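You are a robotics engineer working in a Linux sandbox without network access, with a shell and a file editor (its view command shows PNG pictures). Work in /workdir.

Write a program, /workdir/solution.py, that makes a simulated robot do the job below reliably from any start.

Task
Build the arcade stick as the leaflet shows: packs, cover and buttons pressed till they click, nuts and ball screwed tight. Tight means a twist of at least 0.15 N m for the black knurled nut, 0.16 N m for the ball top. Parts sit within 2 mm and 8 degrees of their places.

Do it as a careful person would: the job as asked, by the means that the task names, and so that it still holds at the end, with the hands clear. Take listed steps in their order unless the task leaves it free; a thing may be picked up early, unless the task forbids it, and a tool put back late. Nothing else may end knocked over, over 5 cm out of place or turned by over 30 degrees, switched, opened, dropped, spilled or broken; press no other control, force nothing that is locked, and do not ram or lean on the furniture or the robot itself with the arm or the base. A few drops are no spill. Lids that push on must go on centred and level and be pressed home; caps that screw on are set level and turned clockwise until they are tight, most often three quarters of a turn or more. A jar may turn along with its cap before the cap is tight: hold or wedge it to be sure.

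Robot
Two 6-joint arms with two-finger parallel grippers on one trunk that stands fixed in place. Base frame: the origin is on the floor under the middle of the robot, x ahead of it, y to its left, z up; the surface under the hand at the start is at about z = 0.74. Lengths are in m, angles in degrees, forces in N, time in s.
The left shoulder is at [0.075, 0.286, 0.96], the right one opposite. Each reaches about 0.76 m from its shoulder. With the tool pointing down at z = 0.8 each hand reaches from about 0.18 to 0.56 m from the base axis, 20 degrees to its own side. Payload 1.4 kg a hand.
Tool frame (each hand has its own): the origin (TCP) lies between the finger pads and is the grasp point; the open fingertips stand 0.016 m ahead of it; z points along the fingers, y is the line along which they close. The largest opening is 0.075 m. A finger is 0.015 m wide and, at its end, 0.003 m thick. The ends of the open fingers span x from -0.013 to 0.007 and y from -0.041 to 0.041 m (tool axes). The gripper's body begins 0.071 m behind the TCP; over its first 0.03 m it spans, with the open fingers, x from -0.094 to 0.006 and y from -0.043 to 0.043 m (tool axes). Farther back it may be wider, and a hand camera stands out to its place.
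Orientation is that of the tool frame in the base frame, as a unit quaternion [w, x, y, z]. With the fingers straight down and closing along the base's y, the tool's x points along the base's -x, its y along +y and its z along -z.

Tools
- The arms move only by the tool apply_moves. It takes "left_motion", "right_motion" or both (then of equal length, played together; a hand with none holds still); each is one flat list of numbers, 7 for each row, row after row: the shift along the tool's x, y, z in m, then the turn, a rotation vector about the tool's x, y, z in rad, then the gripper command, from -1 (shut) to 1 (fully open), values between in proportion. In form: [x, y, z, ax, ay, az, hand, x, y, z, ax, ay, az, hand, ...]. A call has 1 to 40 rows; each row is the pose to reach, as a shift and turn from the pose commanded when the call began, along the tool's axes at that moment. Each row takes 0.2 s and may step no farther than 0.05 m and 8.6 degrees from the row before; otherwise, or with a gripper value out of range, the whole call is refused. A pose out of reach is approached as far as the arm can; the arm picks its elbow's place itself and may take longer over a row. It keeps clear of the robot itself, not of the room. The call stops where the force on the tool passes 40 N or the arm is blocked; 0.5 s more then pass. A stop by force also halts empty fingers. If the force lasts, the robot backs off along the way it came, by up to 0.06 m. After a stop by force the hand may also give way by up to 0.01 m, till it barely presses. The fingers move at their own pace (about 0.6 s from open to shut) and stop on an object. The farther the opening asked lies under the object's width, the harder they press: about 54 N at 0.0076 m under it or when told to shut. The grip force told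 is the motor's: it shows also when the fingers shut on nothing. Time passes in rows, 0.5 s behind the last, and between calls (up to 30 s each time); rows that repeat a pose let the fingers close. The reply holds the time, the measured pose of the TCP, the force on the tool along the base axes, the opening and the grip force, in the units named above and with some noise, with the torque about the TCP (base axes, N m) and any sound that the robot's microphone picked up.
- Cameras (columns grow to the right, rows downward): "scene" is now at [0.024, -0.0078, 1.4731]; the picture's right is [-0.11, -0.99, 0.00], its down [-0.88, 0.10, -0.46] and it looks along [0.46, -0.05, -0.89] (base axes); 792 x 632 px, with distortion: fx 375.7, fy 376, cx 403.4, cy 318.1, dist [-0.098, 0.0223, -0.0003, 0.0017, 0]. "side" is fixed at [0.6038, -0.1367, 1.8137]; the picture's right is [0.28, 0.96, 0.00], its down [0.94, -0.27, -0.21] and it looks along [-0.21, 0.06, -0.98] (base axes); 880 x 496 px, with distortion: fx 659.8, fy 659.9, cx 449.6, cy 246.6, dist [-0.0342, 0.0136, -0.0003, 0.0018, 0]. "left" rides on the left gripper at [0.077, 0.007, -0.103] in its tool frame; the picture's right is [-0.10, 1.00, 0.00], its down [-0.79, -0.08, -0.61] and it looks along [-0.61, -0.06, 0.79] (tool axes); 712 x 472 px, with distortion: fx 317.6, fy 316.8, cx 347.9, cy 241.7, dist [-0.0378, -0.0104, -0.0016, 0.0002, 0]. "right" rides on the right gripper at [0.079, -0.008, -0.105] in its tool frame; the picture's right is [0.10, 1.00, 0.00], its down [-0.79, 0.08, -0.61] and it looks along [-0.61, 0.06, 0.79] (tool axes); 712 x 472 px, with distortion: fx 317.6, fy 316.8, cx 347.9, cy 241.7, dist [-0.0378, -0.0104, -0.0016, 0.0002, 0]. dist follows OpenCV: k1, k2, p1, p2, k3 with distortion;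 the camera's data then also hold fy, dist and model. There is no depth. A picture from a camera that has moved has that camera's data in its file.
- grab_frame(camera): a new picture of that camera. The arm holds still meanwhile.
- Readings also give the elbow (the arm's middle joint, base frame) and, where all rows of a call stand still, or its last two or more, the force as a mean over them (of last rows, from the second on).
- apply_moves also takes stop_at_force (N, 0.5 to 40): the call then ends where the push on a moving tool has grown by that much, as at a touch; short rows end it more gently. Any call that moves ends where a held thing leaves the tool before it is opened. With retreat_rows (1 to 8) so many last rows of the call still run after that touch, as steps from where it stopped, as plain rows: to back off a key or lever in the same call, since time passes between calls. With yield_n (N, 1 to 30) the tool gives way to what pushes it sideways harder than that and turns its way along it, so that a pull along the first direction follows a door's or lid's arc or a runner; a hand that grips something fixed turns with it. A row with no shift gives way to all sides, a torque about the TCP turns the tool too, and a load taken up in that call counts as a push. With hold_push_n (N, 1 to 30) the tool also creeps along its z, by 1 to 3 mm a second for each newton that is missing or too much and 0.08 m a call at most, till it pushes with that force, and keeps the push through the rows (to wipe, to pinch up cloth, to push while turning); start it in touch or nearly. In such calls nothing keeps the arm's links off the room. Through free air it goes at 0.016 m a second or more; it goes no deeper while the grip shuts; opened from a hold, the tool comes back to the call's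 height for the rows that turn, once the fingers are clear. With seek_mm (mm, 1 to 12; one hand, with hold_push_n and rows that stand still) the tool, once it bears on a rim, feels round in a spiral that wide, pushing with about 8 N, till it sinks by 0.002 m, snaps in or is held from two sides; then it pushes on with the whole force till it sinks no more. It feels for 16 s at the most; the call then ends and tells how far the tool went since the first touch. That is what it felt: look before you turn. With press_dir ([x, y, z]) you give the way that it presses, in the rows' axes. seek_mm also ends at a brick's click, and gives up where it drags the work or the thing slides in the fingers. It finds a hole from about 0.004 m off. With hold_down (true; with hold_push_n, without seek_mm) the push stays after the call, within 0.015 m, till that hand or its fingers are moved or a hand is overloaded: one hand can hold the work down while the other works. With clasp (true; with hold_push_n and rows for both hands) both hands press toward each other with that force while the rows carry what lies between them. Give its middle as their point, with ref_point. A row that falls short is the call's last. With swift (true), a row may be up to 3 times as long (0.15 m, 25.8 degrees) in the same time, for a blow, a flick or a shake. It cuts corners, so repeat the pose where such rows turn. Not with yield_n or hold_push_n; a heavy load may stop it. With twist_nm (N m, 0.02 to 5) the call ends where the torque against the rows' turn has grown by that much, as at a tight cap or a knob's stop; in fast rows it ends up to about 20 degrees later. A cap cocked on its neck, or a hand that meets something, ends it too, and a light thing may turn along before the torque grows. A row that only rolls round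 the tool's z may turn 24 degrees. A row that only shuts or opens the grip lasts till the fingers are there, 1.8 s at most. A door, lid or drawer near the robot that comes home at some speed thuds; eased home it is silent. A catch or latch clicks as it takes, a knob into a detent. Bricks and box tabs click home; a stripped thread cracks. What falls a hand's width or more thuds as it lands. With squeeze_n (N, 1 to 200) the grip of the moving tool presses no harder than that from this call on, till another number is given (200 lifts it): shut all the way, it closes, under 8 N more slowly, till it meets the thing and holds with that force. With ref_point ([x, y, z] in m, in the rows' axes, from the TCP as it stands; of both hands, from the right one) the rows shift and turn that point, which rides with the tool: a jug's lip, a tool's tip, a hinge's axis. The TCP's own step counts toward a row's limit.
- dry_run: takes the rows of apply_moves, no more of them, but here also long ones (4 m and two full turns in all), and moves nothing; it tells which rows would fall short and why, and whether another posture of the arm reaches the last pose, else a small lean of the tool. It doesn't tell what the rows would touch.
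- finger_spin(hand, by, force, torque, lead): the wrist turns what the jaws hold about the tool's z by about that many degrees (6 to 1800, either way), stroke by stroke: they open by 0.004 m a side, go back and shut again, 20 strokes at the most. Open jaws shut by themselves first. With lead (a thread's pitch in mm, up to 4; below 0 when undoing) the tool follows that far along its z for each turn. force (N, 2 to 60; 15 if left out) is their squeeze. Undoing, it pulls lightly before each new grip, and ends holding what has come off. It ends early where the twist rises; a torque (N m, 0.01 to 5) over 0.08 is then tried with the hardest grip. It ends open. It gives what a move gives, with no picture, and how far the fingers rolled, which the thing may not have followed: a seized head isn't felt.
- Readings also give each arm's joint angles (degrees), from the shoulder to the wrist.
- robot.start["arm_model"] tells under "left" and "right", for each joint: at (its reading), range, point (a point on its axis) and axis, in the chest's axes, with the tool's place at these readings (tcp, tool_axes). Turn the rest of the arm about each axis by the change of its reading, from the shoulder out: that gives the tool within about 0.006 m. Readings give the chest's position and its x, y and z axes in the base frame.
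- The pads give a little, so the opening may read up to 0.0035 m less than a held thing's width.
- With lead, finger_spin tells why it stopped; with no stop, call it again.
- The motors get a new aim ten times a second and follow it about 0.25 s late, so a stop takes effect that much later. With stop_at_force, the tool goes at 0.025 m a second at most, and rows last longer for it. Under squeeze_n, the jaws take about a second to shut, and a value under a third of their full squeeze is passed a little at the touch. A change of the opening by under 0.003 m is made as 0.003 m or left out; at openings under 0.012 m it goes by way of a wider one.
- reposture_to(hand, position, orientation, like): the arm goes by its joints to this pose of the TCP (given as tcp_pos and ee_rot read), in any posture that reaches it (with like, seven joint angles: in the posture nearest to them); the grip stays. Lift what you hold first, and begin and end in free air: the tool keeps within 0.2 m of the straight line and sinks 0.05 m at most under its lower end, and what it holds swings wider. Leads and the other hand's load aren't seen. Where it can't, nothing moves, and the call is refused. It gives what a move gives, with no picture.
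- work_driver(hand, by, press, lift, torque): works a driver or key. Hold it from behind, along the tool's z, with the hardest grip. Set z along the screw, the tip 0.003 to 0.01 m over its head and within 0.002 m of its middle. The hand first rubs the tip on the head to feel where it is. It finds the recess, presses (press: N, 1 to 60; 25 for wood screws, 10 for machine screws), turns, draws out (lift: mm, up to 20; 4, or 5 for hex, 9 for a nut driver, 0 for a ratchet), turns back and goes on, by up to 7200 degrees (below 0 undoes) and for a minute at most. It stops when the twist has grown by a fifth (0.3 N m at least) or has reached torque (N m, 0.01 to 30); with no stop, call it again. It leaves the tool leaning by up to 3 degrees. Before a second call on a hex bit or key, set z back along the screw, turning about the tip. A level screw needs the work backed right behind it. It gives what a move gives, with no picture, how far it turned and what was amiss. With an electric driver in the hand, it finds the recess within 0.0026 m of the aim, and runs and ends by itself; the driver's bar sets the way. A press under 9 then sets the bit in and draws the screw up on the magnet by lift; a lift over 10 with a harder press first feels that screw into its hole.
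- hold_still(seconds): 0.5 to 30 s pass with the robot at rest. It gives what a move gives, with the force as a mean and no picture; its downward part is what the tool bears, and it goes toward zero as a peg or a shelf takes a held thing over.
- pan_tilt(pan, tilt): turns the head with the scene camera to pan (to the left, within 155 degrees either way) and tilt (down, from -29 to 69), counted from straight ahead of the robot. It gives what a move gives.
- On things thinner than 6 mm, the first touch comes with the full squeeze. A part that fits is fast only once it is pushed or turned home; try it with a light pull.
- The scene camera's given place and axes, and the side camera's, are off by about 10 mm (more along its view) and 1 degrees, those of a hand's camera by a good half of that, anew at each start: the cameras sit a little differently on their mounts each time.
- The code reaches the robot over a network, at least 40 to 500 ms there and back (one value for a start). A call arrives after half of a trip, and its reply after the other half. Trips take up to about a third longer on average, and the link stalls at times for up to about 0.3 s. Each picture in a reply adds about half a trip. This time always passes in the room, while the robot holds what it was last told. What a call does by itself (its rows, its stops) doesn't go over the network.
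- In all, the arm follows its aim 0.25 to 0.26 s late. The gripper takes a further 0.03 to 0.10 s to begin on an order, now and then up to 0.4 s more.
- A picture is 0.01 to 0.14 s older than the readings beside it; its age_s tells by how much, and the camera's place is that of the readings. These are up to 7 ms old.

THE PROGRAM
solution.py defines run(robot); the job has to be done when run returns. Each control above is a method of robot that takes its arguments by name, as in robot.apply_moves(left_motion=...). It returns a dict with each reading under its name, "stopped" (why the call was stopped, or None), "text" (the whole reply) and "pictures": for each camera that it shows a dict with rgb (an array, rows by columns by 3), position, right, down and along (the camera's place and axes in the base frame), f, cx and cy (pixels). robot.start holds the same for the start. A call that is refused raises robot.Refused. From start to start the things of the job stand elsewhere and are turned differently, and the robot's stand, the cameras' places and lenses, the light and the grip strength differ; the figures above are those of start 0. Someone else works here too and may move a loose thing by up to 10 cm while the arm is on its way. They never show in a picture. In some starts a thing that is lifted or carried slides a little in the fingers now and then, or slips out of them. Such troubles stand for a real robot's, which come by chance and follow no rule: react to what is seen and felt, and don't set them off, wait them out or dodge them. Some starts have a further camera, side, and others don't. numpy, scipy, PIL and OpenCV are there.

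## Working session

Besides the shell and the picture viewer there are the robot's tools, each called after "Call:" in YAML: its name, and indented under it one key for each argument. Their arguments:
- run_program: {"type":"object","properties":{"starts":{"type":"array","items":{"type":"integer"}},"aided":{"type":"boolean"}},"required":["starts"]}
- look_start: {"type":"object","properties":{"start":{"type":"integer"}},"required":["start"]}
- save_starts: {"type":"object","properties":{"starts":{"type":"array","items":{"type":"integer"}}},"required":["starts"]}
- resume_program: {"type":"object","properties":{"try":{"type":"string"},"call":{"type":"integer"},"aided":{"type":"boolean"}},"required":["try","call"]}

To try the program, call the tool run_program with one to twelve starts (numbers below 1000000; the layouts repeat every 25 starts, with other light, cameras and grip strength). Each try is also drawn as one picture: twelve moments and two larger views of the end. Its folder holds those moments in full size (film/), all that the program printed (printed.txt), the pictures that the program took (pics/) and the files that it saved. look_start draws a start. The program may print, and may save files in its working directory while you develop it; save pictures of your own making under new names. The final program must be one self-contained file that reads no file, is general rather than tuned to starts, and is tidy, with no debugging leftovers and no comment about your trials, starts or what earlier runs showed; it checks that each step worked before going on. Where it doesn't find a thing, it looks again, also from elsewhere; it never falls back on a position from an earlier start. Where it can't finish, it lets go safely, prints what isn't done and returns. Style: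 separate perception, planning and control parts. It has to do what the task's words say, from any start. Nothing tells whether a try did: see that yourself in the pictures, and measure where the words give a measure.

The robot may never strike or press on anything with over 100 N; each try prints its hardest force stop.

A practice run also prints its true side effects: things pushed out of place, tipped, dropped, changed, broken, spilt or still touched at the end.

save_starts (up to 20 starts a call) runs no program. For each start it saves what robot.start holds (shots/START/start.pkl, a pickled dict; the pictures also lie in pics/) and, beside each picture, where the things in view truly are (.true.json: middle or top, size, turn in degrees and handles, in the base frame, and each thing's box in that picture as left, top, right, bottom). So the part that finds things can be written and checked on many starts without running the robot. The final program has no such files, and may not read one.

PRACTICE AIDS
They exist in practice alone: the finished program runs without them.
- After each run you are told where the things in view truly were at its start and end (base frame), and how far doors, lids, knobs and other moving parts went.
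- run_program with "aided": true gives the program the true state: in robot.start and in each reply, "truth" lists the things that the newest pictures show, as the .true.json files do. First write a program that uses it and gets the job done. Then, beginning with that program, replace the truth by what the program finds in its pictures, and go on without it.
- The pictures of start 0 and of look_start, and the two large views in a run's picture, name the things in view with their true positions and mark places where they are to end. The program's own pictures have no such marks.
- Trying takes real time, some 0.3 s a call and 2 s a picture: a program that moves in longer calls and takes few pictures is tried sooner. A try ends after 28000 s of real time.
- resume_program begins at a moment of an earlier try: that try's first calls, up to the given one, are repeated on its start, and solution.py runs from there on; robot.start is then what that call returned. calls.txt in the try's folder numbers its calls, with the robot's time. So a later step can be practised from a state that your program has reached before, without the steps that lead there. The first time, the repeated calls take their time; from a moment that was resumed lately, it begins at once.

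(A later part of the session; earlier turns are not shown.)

```bash
cd /workdir && cat src/i_planning.py
```

```text
# ======================================================================================================================
# Planning
# ======================================================================================================================

HOVER = 0.035
FINGER_GAP = 5 * MM
AMPLE_ROOM = 0.02
REGRASP_COST = 6.0
PARKED = np.array([-40, 10, 90, 80, 90, -15.0])


def room_for(frames, spheres, obstacles):
    """For each pose of a set of spheres: the least room beyond each obstacle's margin, and to anything but surfaces."""
    centres, radii = carry(frames, spheres[:, :3]).reshape(-1, 3), np.tile(spheres[:, 3], len(frames))
    owners = np.repeat(np.arange(len(frames)), len(spheres))
    room, elbow_room = np.full((2, len(frames)), AMPLE_ROOM)
    if not len(frames):
        return room, elbow_room
    low, high = centres - radii[:, None], centres + radii[:, None]
    lowest, highest = low.min(0), high.max(0)
    for obstacle in obstacles:
        start, end = obstacle.low - obstacle.margin - AMPLE_ROOM, obstacle.high + obstacle.margin + AMPLE_ROOM
        if (lowest > end).any() or (highest < start).any():
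            continue
        near = np.flatnonzero(low[:, 2] < end[2])
        near = near[((low[near] < end) & (high[near] > start)).all(1)]
        left = obstacle.shape.distance(carry(obstacle.inward, centres[near])) - radii[near] - obstacle.margin
        np.minimum.at(room, owners[near], left)
        if not obstacle.is_surface:
            np.minimum.at(elbow_room, owners[near], left)
    return room, elbow_room


def strain(joints):
    """A cost that grows toward the joints' ends and toward a stretched arm, and is infinite beyond them."""
    margins = np.minimum(joints - JOINT_LIMITS[:, 0], JOINT_LIMITS[:, 1] - joints)
    margins[..., 2] -= 22
    cost = (np.clip(1 - margins / 20, 0, None) ** 2).sum(-1)
    return np.where(margins.min(-1) > 3, cost, np.inf)


def part_spheres(kind):
    corners = kind.shape.corners
    corners = corners[::3] if kind.is_round else np.vstack([corners, kind.shape.edges["point"][::4]])
    return np.c_[corners, np.full(len(corners), 1 * MM)]


class Planner:
    """Chooses poses and paths for one hand."""

    def __init__(self, world, calibration):
        self.world, self.calibration, self.hand = world, calibration, calibration.hand

    def reach_costs(self, tools):
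        return strain(self.calibration.joints(tools, exact=False))

    def pose_costs(self, tools, opening, obstacles, hover=HOVER):
        """What it costs to come down to each pose from above with the fingers that far apart."""
        costs = np.where(axis_of(tools)[:, 2] < -0.45, 0.0, np.inf)
        for lift in (0, hover):
            alive = np.flatnonzero(np.isfinite(costs))
            costs[alive] += self.reach_costs(moved(tools[alive], lift * Z)) / 2
        spheres = hand_spheres(opening)
        for lift, chosen in ((0, spheres[[0, 3, -1]]), (0, spheres), (hover / 2, spheres), (hover, spheres)):
            alive = np.flatnonzero(np.isfinite(costs))
            room, elbow_room = room_for(moved(tools[alive], lift * Z), chosen, obstacles)
            crowding = 3 * np.clip(1 - elbow_room / 0.008, 0, None) ** 2 * (chosen is spheres) / (1 + 2 * (lift > 0))
            costs[alive] += np.where(room > 0, crowding, np.inf)
        return costs + (angle_between(axis_of(tools), -Z) / 35) ** 2 + 4 * axis_of(tools, 1)[:, 2] ** 2

    def grasp_costs(self, kind, frame, obstacles, grasps=None, widths=None, finger_gap=FINGER_GAP, stroke=0):
        """For each grasp of a part at this pose: the cost and the tool's pose at the best spin.

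        The hand is to be able to turn the part clockwise from there by `stroke` spins.
        """
        grasps, widths = (kind.grasps, kind.widths) if grasps is None else (grasps, widths)
        tools = (frame @ kind.spins)[:, None] @ grasps
        costs = np.empty(tools.shape[:2])
        for width in np.unique(widths):
            chosen = widths == width
            costs[:, chosen] = self.pose_costs(tools[:, chosen].reshape(-1, 4, 4), width + 2 * finger_gap,
                                               obstacles).reshape(len(tools), -1)
        costs = np.mean([np.roll(costs, spins, 0) for spins in range(stroke + 1)], 0)
        best, columns = costs.argmin(0), np.arange(len(grasps))
        return costs[best, columns], tools[best, columns]

    def raised(self, joints, lift):
        """The posture that much higher: straight up where that is in reach, else tipped back at the shoulder."""
        tool = chain(self.hand, joints)[0]
        higher = solve_joints(self.hand, moved(tool, lift * Z))
        if strain(higher) < strain(joints) + 0.5:
            return higher
        return joints - np.eye(6)[1] * lift / max(0.2, norm((place_of(tool) - shoulder_of(self.hand))[:2])) / DEG

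    def path(self, start, goal, spheres, but=None):
        """Joint postures from one to another, over whatever lies between."""
        obstacles, best = self.world.obstacles(self.hand, but), None
        for lift in (0, 0.02, 0.04, 0.06, 0.09, 0.12, 0.16, 0.2):
            first, last = self.raised(start, lift), self.raised(goal, lift)
            count = int(abs(last - first).max() / 1.5) + 2
            room, _ = room_for(self.calibration.tool(np.linspace(first, last, count)), spheres, obstacles)
            wanted = np.minimum(0.015, np.minimum(room[0] + 0.002 * np.arange(count), room[-1] + 0.002 * np.arange(count)[::-1]))
            shortfall = (np.maximum(wanted, 0.004) - 0.001 - room).max()
            if best is None or shortfall < best[0]:
                best = shortfall, lift, first, last
            if shortfall <= 0:
                break
        _, lift, first, last = best
        return [first, last, goal] if lift else [goal]

    def practice_views(self, joints, count):
        """Postures that differ widely and all show the case, in a handy order."""
        yaw, pitch, lean, side, distance = grid(np.arange(0, 360, 20), range(-20, 51, 14), (-22, 0, 22), (-0.08, 0, 0.08), (0.2, 0.26)).T
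        attitudes, eye = tool_pose(np.zeros(3), yaw, pitch) @ turn(X, lean), place_of(self.calibration.mount())
        sights = eye + np.outer(distance, [-np.sin(17 * DEG), 0, np.cos(17 * DEG)])
        targets = carry(self.world.case, np.outer(side, Y) - 0.01 * X)
        tools = moved(attitudes, targets - (attitudes[:, :3, :3] @ sights[..., None])[..., 0])
        postures = self.calibration.joints(tools, exact=False)
        usable = (strain(postures) < 0.5) & (angle_between(place_of(tools @ pose(place=eye)) - targets, Z) < 42)
        spheres = hand_spheres(FULL_OPENING) + [0, 0, 0, 0.02]
        postures = postures[usable][room_for(tools[usable], spheres, self.world.obstacles(self.hand))[0] > 0.015]
        scaled = postures / [20, 25, 25, 30, 15, 60]
        chosen = [norm(scaled - scaled.mean(0)).argmin()]
        while len(chosen) < count:
            chosen.append(norm(scaled[:, None] - scaled[chosen]).min(1).argmax())
        tour = [joints]
        while chosen:
            tour.append(postures[chosen.pop(int(abs(postures[chosen] - tour[-1]).max(1).argmin()))])
        return tour[1:]

    def viewpoint(self, target, joints, distance=0.17, avoid=(), but=None, steepest=90):
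        """A pose from which the hand's camera sees a point from above, from another side than the eyes in `avoid`."""
        yaw, pitch, ahead, scale = grid(np.arange(0, 360, 15), np.arange(-15, 61, 7.5), (9, 17, 25), (1, 1.25, 1.6)).T
        attitudes, eye = tool_pose(np.zeros(3), yaw, pitch), place_of(self.calibration.mount())
        sights = eye + (distance * scale)[:, None] * np.c_[-np.sin(ahead * DEG), 0 * ahead, np.cos(ahead * DEG)]
        tools = moved(attitudes, target - (attitudes[:, :3, :3] @ sights[..., None])[..., 0])
        eyes = place_of(tools @ pose(place=eye))
        slant, postures = angle_between(eyes - target, Z), self.calibration.joints(tools, exact=False)
        costs = strain(postures) + ((slant - 90 + steepest) / 30) ** 2 + 3 * (scale - 1) + abs(ahead - 17) / 40
        costs += np.nan_to_num(abs(postures - joints).max(1)) / 120
        for other in avoid:
            costs += 6 * np.exp(-(angle_between(eyes - target, other - target) / 25) ** 2)
        order = np.argsort(costs)[:min(300, np.isfinite(costs).sum())]
        obstacles = self.world.obstacles(self.hand, but)
        costs[order] += np.where(room_for(tools[order], hand_spheres(FULL_OPENING), obstacles)[0] > 0.012, 0, np.inf)
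        lines = target + (eyes[order, None] - target) * np.linspace(0.08, 0.9, 14)[:, None]
        room = room_for(pose(place=lines.reshape(-1, 3)), np.zeros((1, 4)), obstacles)[0].reshape(-1, 14)
        costs[order] += 8 * np.clip(1 - room.min(1) / 0.008, 0, 2)
        best = order[costs[order].argmin()] if len(order) else None
        return tools[best] if best is not None and np.isfinite(costs[best]) else None


@dataclass
class Grasp:
    hand: str
    tool: np.ndarray
    width: float
    cost: float


class Route:
    """How a part gets to its seat: at once, or by being set down on the mat and taken again in another grasp."""

    def __init__(self, world, planners, part, step):
        self.world, self.planners, self.part, self.kind = world, planners, part, part.kind
        self.goal = world.case @ shift(z=step.let_go) @ step.seat
        self.stroke = 3 if step.finish == "screw" else 0
        self.seat_costs = {hand: self.at_seat(hand)[0] for hand in planners}
        self.stations = None

    def obstacles(self, hand):
        return self.world.obstacles(hand, self.part)

    def at_seat(self, hand, grasps=None, widths=None):
        costs, tools = self.planners[hand].grasp_costs(self.kind, self.goal, self.obstacles(hand), grasps, widths, 2.5 * MM,
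                                                       self.stroke)
        return 1.5 * costs, tools

    def free_spots(self):
        """Roomy places on the mat, within easy reach of either hand or of both."""
        half = self.kind.shape.corners.max(0)[:2].min()
        spots = grid(*(np.arange(low + half + 0.012, high - half - 0.011, 0.012) for low, high in MAT_AREA.T), [0.0])
        spots = carry(self.world.case, spots) * [1, 1, 0] + (MAT_TOP + 0.004) * Z
        upright = [obstacle for obstacle in self.world.obstacles(but=self.part) if obstacle.shape not in (MAT, TABLE)]
        room = np.min([obstacle.shape.distance(carry(obstacle.inward, spots)) for obstacle in upright], 0) - half
        base = np.where(room > 0.012, 3 * np.clip(1 - room / 0.05, 0, None) ** 2, np.inf)
        base += norm(spots - place_of(self.part.frame)) + norm(spots - place_of(self.goal))
        reach = [((norm((spots - shoulder_of(hand))[:, :2]) - 0.4) / 0.08) ** 2 for hand in SIDES]
        chosen = []
        for costs in (sum(reach), *reach, sum(reach), *reach):
            costs = costs + base + sum(np.where(norm(spots - spot) < 0.06, np.inf, 0) for spot in chosen)
            if np.isfinite(costs.min()):
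                chosen.append(spots[costs.argmin()])
        return chosen

    def find_stations(self):
        """Resting poses on the mat, each with what is left to do from there."""
        kind, frames, risks = self.kind, [], []
        overturned = angle_between(axis_of(self.part.frame), Z) > 60
        for spot, (index, rest) in itertools.product(self.free_spots(), enumerate(kind.rests)):
            if index and (not overturned or axis_of(rest)[2] < -0.99):
                continue
            level_axis = axis_of(rest)[2] > 0.99
            yaws = [0] if level_axis and kind.is_round else np.arange(0, 360 / (len(kind.spins) if level_axis else 1), 30)
            frames += [self.world.resting(kind, turn(Z, yaw) @ rest, spot) for yaw in yaws]
            risks += [1.5 * bool(index)] * len(yaws)
        frames, risks = np.reshape(frames, (-1, 4, 4)), np.array(risks)
        fits = room_for(frames, part_spheres(kind), self.world.obstacles(but=self.part))[1] > 0.005
        fits &= room_for(moved(frames, 0.01 * Z), part_spheres(kind), self.world.obstacles(but=self.part))[0] > 0.005
        self.stations, risks = frames[fits], risks[fits]
        self.tables = {hand: np.reshape([planner.grasp_costs(kind, frame, self.obstacles(hand))[0] for frame in self.stations],
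                                        (-1, len(kind.grasps))) for hand, planner in self.planners.items()}
        self.values = np.full(len(self.stations), np.inf)
        for _ in range(4):
            self.values = REGRASP_COST + risks + np.min([(table + kind.costs + self.costs_to_go(hand)).min(1)
                                                         for hand, table in self.tables.items()], 0)

    def costs_to_go(self, hand, direct_cost=0.0):
        costs = self.seat_costs[hand] + direct_cost
        if self.stations is not None and len(self.stations):
            costs = np.minimum(costs, (self.tables[hand] + self.values[:, None]).min(0))
        return costs

    def grasp(self, direct_cost=0.0, favoured=None):
        """The best first grasp. `direct_cost` weighs against going straight to the seat."""
        picks = {hand: planner.grasp_costs(self.kind, self.part.frame, self.obstacles(hand))
                 for hand, planner in self.planners.items()}
        while True:
            options = []
            for hand, (costs, tools) in picks.items():
                costs = costs + self.kind.costs + self.costs_to_go(hand, direct_cost)
                if favoured is not None:
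                    costs = costs + (1.0 if hand != favoured.hand else np.minimum(gap(tools, favoured.tool)[1] / 20, 1))
                options.append(Grasp(hand, tools[costs.argmin()], self.kind.widths[costs.argmin()], costs.min()))
            best = min(options, key=lambda option: option.cost)
            if best.cost < REGRASP_COST + 1 or self.stations is not None:
                return best if np.isfinite(best.cost) else None
            self.find_stations()

    def destination(self, hand, grasp, width, direct_cost=0.0):
        """For a part in the hand: the tool's pose for letting go, and whether that is at the seat."""
        grasps, widths = grasp[None], np.array([width])
        (cost,), (tool,) = self.at_seat(hand, grasps, widths)
        best = cost + direct_cost, tool, True
        if best[0] > REGRASP_COST:
            if self.stations is None:
                self.find_stations()
            for frame, value in sorted(zip(self.stations, self.values), key=lambda item: item[1]):
                if value < best[0]:
                    (cost,), (tool,) = self.planners[hand].grasp_costs(self.kind, moved(frame, 1.5 * MM * Z), self.obstacles(hand),
                                                                       grasps, widths, 2.5 * MM)
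                    best = min(best, (cost + value, tool, False), key=lambda option: option[0])
        return best[1:] if np.isfinite(best[0]) else (None, False)
```

```bash
cd /workdir && cat src/j_control.py src/k_job.py
```

```text
# ======================================================================================================================
# Control
# ======================================================================================================================

STIFFNESS = np.array([80, 80, 80, 10, 10, 10]) * DEG
FRICTION = np.array([0.27, 0.9, 0.58, 0.66, 0.58, 0.38])
SAG = np.array([0.0, 0.15, 0.08, 0.06, 0.0, 0.02])
BACKLASH = 0.14
ROW_SHIFT, ROW_TURN, SWIFT_TURN, ROWS_PER_CALL = 0.048, 8.4, 20.0, 40
WHOLE_ARM, WRIST_ONLY, SHOULDER_ONLY = np.array([1, -1, 1, 1, 1, 1]), np.array([0, 0, 0, 1, 1, 1]), np.eye(6)[1]


def shaken(postures, first, last):
    """Aims that swing round the postures by some times the joints' friction, so that the joints don't stick."""
    swings = np.linspace(first, last, len(postures)) * (-1) ** np.arange(len(postures))
    return postures - SAG + swings[:, None] * FRICTION * WHOLE_ARM


def settling(posture, first=1.9, count=10):
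    """Aims that bring the joints to rest right on a posture."""
    return [*shaken(np.tile(posture, (count, 1)), first, 0.7), posture - SAG]


class Mishap(Exception):
    """A step did not go as planned and has to be taken up again."""


class Arm:
    """Drives one arm by its joints. They are soft and they stick, so where they are differs from their aim."""

    def __init__(self, robot, hand):
        self.robot, self.hand = robot, hand
        self.read(robot.start)
        self.aim, self.opening_aim, self.travel = self.joints, FULL_OPENING, np.zeros(6)
        self.aim_known = False

    def read(self, reply):
        """Takes the joint angles, and makes them finer by the tool's pose, which is told with more digits."""
        rough = np.delete(reply[f"{self.hand}_joint angles"], 2)
        rotation = Rotation.from_quat(np.roll(reply[f"{self.hand}_ee_rot"], -1)).as_matrix()
        miss = offset_of(pose(rotation, reply[f"{self.hand}_tcp_pos"]), chain(self.hand, rough)[0])
        weights = np.repeat([1 / 3e-5, 1 / 6e-4], 3)
        slopes = np.vstack([jacobian(self.hand, rough) * DEG * weights[:, None], np.eye(6) / 0.03])
        self.joints = rough + np.linalg.lstsq(slopes, np.r_[miss * weights, np.zeros(6)], rcond=None)[0]
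        self.opening, self.reply = reply[f"{self.hand}_gripper_width"], reply

    def within_row_limits(self, postures, most_turn):
        rows = [self.aim]
        for posture in postures:
            for count in itertools.count(1):
                steps = np.linspace(rows[-1], posture, count + 1)
                tools = chain(self.hand, steps)[0]
                shifts, turns = gap(tools[:-1], tools[1:])
                if shifts.max() < ROW_SHIFT and turns.max() < most_turn:
                    break
            rows += list(steps[1:])
        return np.array(rows[1:])

    def play(self, postures, opening=None, **options):
        """Aims at one posture after the other; tells whether it got through them."""
        self.opening_aim = self.opening_aim if opening is None else float(np.clip(opening, 0, FULL_OPENING))
        postures = self.within_row_limits(postures, SWIFT_TURN if options.get("swift") else ROW_TURN)
        for chunk in np.split(postures, range(ROWS_PER_CALL, len(postures), ROWS_PER_CALL)):
            steps = untwist(inverse(chain(self.hand, self.aim)[0]) @ chain(self.hand, chunk)[0])
            rows = np.c_[steps, np.full(len(steps), 2 * self.opening_aim / FULL_OPENING - 1)]
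            joints = self.joints
            self.read(self.robot.apply_moves(**{f"{self.hand}_motion": rows.ravel().tolist()}, **options))
            note("play", hand=self.hand, aims=chunk, joints=self.joints, options=options, text=self.reply["text"], stopped=self.reply["stopped"])  # dev
            if self.reply["stopped"] or "out of reach" in self.reply["text"]:
                self.aim, self.aim_known = self.joints, False
                return False
            self.aim = chunk[-1]
            for aim in chunk:
                joints, before = np.clip(joints, aim - FRICTION, aim + FRICTION), joints
                self.travel = np.clip(self.travel + (joints - before) / BACKLASH, -1, 1)
        return True

    def find_aim(self, posture):
        """Goes to a posture by a command that does not build on the last one."""
        tool = chain(self.hand, posture)[0]
        quaternion = np.roll(Rotation.from_matrix(tool[:3, :3]).as_quat(), 1)
        self.read(self.robot.reposture_to(hand=self.hand, position=place_of(tool).tolist(), orientation=quaternion.tolist(),
                                          like=np.insert(posture, 2, 0).tolist()))
        note("find_aim", hand=self.hand, aims=posture[None], joints=self.joints, text=self.reply["text"], stopped=self.reply["stopped"])  # dev
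        self.aim, self.aim_known = posture, True

    def lead(self, postures):
        """The aims that pull the joints through the postures against their friction."""
        steps = np.diff(np.vstack([self.joints, postures]), axis=0)
        heading, aims = np.zeros(6), []
        for posture, step in zip(postures, steps):
            heading = np.clip(heading + step / 0.3, -1, 1)
            aims.append(posture - SAG + FRICTION * heading)
        return np.array(aims)

    def bearing(self, posture, force=np.zeros(3), torque=np.zeros(3)):
        """The aim at which the tool, held up at `posture`, exerts a force and a torque."""
        return posture + jacobian(self.hand, posture).T @ np.r_[force, torque] / STIFFNESS

    def clicked(self):
        return any(sound in line for line in self.reply["text"].splitlines() if line.startswith("heard") for sound in ("snap", "click"))


class Hand:
    """An arm with its camera and its calibration: it moves the fingers to where they truly are to be."""

    def __init__(self, robot, name, world):
        self.robot, self.name, self.world = robot, name, world
        self.arm = Arm(robot, name)
        picture, tool = Picture(robot.start["pictures"][name]), chain(name, self.arm.joints)[0]
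        self.calibration = Calibration(name, inverse(tool) @ picture.told)
        self.calibration.add_fingers(picture, fit_fingers(picture, tool, self.arm.opening))
        self.planner = Planner(world, self.calibration)
        self.correction = np.eye(4)
        self.part, self.in_hand, self.width = None, np.eye(4), 0.0

    def tool_at(self, joints):
        return self.correction @ self.calibration.tool(joints, self.arm.travel)

    def joints_at(self, tools):
        return self.calibration.joints(inverse(self.correction) @ tools) - self.calibration.terms[12:18] * self.arm.travel

    @property
    def tool(self):
        return self.tool_at(self.arm.joints)

    def spheres(self):
        spheres = hand_spheres(max(self.arm.opening, self.arm.opening_aim))
        if self.part is None:
            return spheres
        load = part_spheres(self.part.kind)
        return np.vstack([spheres, np.c_[carry(self.in_hand, load[:, :3]), load[:, 3]]])

    def look(self):
        """A picture with its camera's true pose. What it shows of the case also improves the calibration."""
        arm, calibration, world = self.arm, self.calibration, self.world
        picture = Picture(self.robot.grab_frame(camera=self.name)["pictures"][self.name])
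        joints = arm.joints
        tool = calibration.tool(joints, arm.travel)
        picture.camera = tool @ calibration.mount()
        picture.free = picture.without([carry(tool, hull) for hull in hand_hulls(arm.opening)], 3)
        if self.part is not None:
            self.part.frame = tool @ self.in_hand
        free = picture.without(world.hulls(loose=False), 4)
        practised = len(calibration.sightings) > 2
        fit = fit_case(picture, free, world.case) if practised else None
        if fit is None and len(calibration.sightings) < 8:
            fit = fit_case(picture, free, search_case(picture, free, world.case, 0.06, range(-6, 7, 3), (-0.015, 0, 0.015)))
        predicted = picture.camera  # dev
        if fit is not None:
            camera, covariance = camera_from_case(picture, fit, world.case)
            calibration.add_camera(joints, arm.travel, camera, covariance)
            picture.camera = calibration.tool(joints, arm.travel) @ calibration.mount()
            picture.camera = nudged(picture.camera, POSE_NOISE @ np.linalg.solve(POSE_NOISE + covariance, offset_of(camera, picture.camera)))
        self.correction = picture.camera @ inverse(calibration.tool(joints, arm.travel) @ calibration.mount())
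        picture.tool = picture.camera @ inverse(calibration.mount())
        note("look", picture=picture, hand=self.name, joints=joints, travel=arm.travel, predicted=predicted, opening=arm.opening, seen=fit and (camera, covariance, fit.support, fit.count))  # dev
        return picture

    def follow(self, postures, opening=None, **options):
        if not self.arm.play(postures, opening, **options):
            raise Mishap(f"the {self.name} arm was stopped: {self.arm.reply['stopped']}")

    def go_by_joints(self, goal, opening=None, settle=False):
        """A free move, over whatever lies between; it pauses at the corners so as not to cut them."""
        if not np.isfinite(goal).all():
            raise Mishap(f"a pose is out of the {self.name} arm's reach")
        if not self.arm.aim_known:
            self.arm.find_aim(self.arm.joints)
        self.correction = np.eye(4)
        self.arm.opening_aim = self.arm.opening_aim if opening is None else opening
        corners = self.planner.path(self.arm.joints, goal, self.spheres(), self.part)
        self.follow([*np.repeat(corners, 2, 0), *(settling(goal) if settle else [])], opening, swift=self.part is None)

    def go(self, tool, opening=None, settle=False):
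        self.go_by_joints(self.calibration.joints(tool), opening, settle)

    def park(self):
        if abs(self.arm.joints - PARKED).max() > 5:
            self.go_by_joints(PARKED)

    def line(self, start, goal, step):
        distance, angle = gap(start, goal)
        count = int(max(distance / step, angle / 5)) + 1
        postures = self.joints_at(between(start, goal, np.arange(1, count + 1) / count))
        if not np.isfinite(postures).all():
            raise Mishap(f"a pose is out of the {self.name} arm's reach")
        return postures

    def glide(self, goal, step=5 * MM, settle=False):
        """A straight, slow move."""
        postures = self.line(self.tool, goal, step)
        aims = self.arm.lead(postures)
        self.follow([*aims[:-1], *settling(postures[-1])] if settle else aims)

    def rise(self, height, step=12 * MM):
        aims = self.arm.lead(np.array([self.planner.raised(self.arm.joints, lift) for lift in
                                       np.linspace(0, height, int(height / step) + 2)[1:]]))
        self.follow(aims)

    def grip(self, opening, squeeze=None):
        options = {} if squeeze is None else {"squeeze_n": squeeze}
        self.arm.play([self.arm.aim], opening, **options)

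    def swung(self, joints, point, height):
        """The posture in which the shoulder alone has brought a point of the tool to a height."""
        for _ in range(2):
            heights = carry(self.tool_at(joints + np.outer([0, 0.1], SHOULDER_ONLY)), point[None])[:, 0, 2]
            joints = joints + SHOULDER_ONLY * 0.1 * (height - heights[0]) / (heights[1] - heights[0])
        return joints

    def miss(self, joints, in_hand, goal):
        """The error of a frame that rides with the tool when the shoulder has swung it down to its goal."""
        return offset_of(self.tool_at(self.swung(joints, place_of(in_hand), goal[2, 3])) @ in_hand, goal)


# ======================================================================================================================
# The job
# ======================================================================================================================

class Builder:
    def __init__(self, robot):
        self.robot, self.world = robot, World()
        self.hands = {name: Hand(robot, name, self.world) for name in SIDES}
        self.planners = {name: hand.planner for name, hand in self.hands.items()}

    def use(self, name):
        """One hand works while the other keeps out of its way."""
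        for other in self.hands.values():
            if other.name != name:
                other.park()
        return self.hands.get(name)

    def scene_picture(self):
        self.use(None)
        self.robot.pan_tilt(pan=0, tilt=58)
        return Picture(self.robot.grab_frame(camera="scene")["pictures"]["scene"])

    def find_case(self):
        picture = self.scene_picture()
        guess = search_case(picture, picture.free, shift(0.475, 0, CASE_TOP), 0.2, range(-6, 7, 3))
        fit = fit_pose(CASE_FACE, [(picture, picture.free)], guess, belief(15, 1), reaches=(3, 2, 2))
        yaw = np.arctan2(fit.frame[1, 0], fit.frame[0, 0]) / DEG
        self.world.set_case(shift(*place_of(fit.frame)[:2], CASE_TOP) @ turn(Z, yaw))

    def calibrate(self, name):
        hand = self.use(name)
        for posture in hand.planner.practice_views(hand.arm.joints, 6):
            hand.go_by_joints(posture)
            hand.look()

    # Finding and taking a part ---------------------------------------------------------------------------------------

    def observe(self, hand, part, reach):
        picture = hand.look()
        view = picture, picture.without(self.world.hulls(but=part, loose=False))
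        _, frame = best_shift(part.kind.shape, *view, part.frame, reach / picture.pixel_size(place_of(part.frame)))
        frame = pose(frame[:3, :3], picture.on_level(picture.project(place_of(frame)), part.frame[2, 3])[0])
        part.views = part.views[-1:] + [view]
        fit = refine_resting(self.world, part.kind, frame, part.views)
        say("observe", part.kind.name, "support %.2f" % fit.support, fit.count, offset_of(fit.frame, part.frame) / PU)  # dev
        note("fit", picture=picture, number=picture.number, kind=part.kind.name, frame=fit.frame, support=fit.support)  # dev
        part.frame, part.support = fit.frame, fit.support

    def inspect(self, hand, part):
        tool = hand.planner.viewpoint(place_of(part.frame), hand.arm.joints, but=part)
        hand.go(tool, FULL_OPENING)
        self.observe(hand, part, 12 * MM)

    def take(self, part, route):
        grasp = route.grasp()
        if grasp is None:
            raise Mishap(f"no hand can take the {part.kind.name}")
        hand = self.use(grasp.hand)
        if not part.views:
            self.inspect(hand, part)
            grasp = route.grasp(favoured=grasp)
            hand = self.use(grasp.hand)
        hand.go(moved(grasp.tool, HOVER * Z), grasp.width + 2 * FINGER_GAP)
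        before = part.frame
        self.observe(hand, part, 4 * MM)
        goal = part.frame @ inverse(before) @ grasp.tool
        if part.kind.is_round:
            goal = moved(grasp.tool, place_of(part.frame) - place_of(before))
        for _ in range(3):
            hand.glide(goal, 7 * MM, settle=True)
            miss = offset_of(hand.tool, goal)
            say("at grasp", miss / PU)  # dev
            if abs(miss[2]) < 2 * MM and norm(miss[:2]) < 2.5 * MM:
                break
        in_hand = inverse(goal) @ part.frame
        in_hand = moved(in_hand, (carry(inverse(hand.tool), place_of(part.frame)) - place_of(in_hand)) * [1, 0, 1])
        hand.grip(0, 200)
        say("gripped", hand.arm.opening, hand.arm.reply[hand.name + "_grasp_force"], grasp.width)  # dev
        if abs(hand.arm.opening - grasp.width) > 4 * MM:
            hand.grip(grasp.width + 2 * FINGER_GAP)
            hand.rise(HOVER)
            raise Mishap(f"the fingers missed the {part.kind.name}")
        hand.part, hand.in_hand, hand.width = part, in_hand, grasp.width
        part.state, part.views = "held", []
        hand.rise(HOVER)
        self.check_held(hand, 2.0)
        return hand

    def check_held(self, hand, play):
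        picture = hand.look()
        fit = fit_held(picture, hand.part.kind, picture.tool, hand.in_hand, play)
        say("held", hand.part.kind.name, "support %.2f" % fit.support, fit.count, offset_of(fit.frame, hand.in_hand) / PU)  # dev
        note("fit", picture=picture, number=picture.number, kind=hand.part.kind.name, frame=picture.tool @ fit.frame, support=fit.support)  # dev
        hand.in_hand = fit.frame

    def let_go(self, hand, state, opening=2.5 * MM):
        part, hand.part = hand.part, None
        part.frame, part.state = hand.tool @ hand.in_hand, state
        hand.grip(hand.width + 2 * opening)

    def set_down(self, hand, tool):
        part = hand.part
        hand.go(moved(tool, 0.02 * Z))
        hand.glide(moved(tool, -3 * MM * Z), 3 * MM)
        self.let_go(hand, "loose")
        part.frame = self.world.resting(part.kind, levelled(part.kind, part.frame), place_of(part.frame))
        hand.rise(HOVER)

    def fetch(self, part, step):
        """Brings the part into a hand that can put it in its place; gives that hand and its pose there."""
        for _ in range(5):
            route = Route(self.world, self.planners, part, step)
            hand = self.take(part, route)
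            tool, at_seat = route.destination(hand.name, inverse(hand.in_hand), hand.width)
            if at_seat:
                return hand, tool
            if tool is None:
                raise Mishap("nowhere to go")
            self.set_down(hand, tool)
        raise Mishap(f"the {part.kind.name} could not be turned the right way")

    # Mounting a part --------------------------------------------------------------------------------------------------

    def press(self, part, point):
        """Presses straight down on a point with the shut fingers, harder and harder, till the part clicks."""
        tools = tool_pose(point, *grid(np.arange(0, 360, 15), np.arange(-30, 46, 7.5)).T) @ shift(0, 0, -FINGERTIP)
        costs = {name: hand.planner.pose_costs(moved(tools, 5 * MM * Z), 0, self.world.obstacles(name, part), 0.02)
                 + np.nan_to_num(abs(hand.calibration.joints(tools, False) - hand.arm.joints).max(1)) / 60
                 for name, hand in self.hands.items()}
        hand = self.use(min(costs, key=lambda name: costs[name].min()))
        tool = tools[costs[hand.name].argmin()]
        hand.go(moved(tool, 0.012 * Z), 0, settle=True)
        hand.glide(moved(tool, -8 * MM * Z), 4 * MM)
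        touch = hand.arm.joints
        for force in (7, 12, 17, 22, 27, 31):
            aim = hand.arm.bearing(touch, -force * Z)
            through = hand.arm.play([(hand.arm.aim + aim) / 2, aim])
            say("press", force, offset_of(hand.tool, tool) / PU, hand.arm.reply[hand.name + "_wrist_force"])  # dev
            if hand.arm.clicked() or not through:
                break
        hand.arm.play(np.linspace(hand.arm.aim, touch, 4)[1:])
        say("released", offset_of(hand.tool, tool) / PU)  # dev
        hand.rise(HOVER)
        hand.look()  # dev
```

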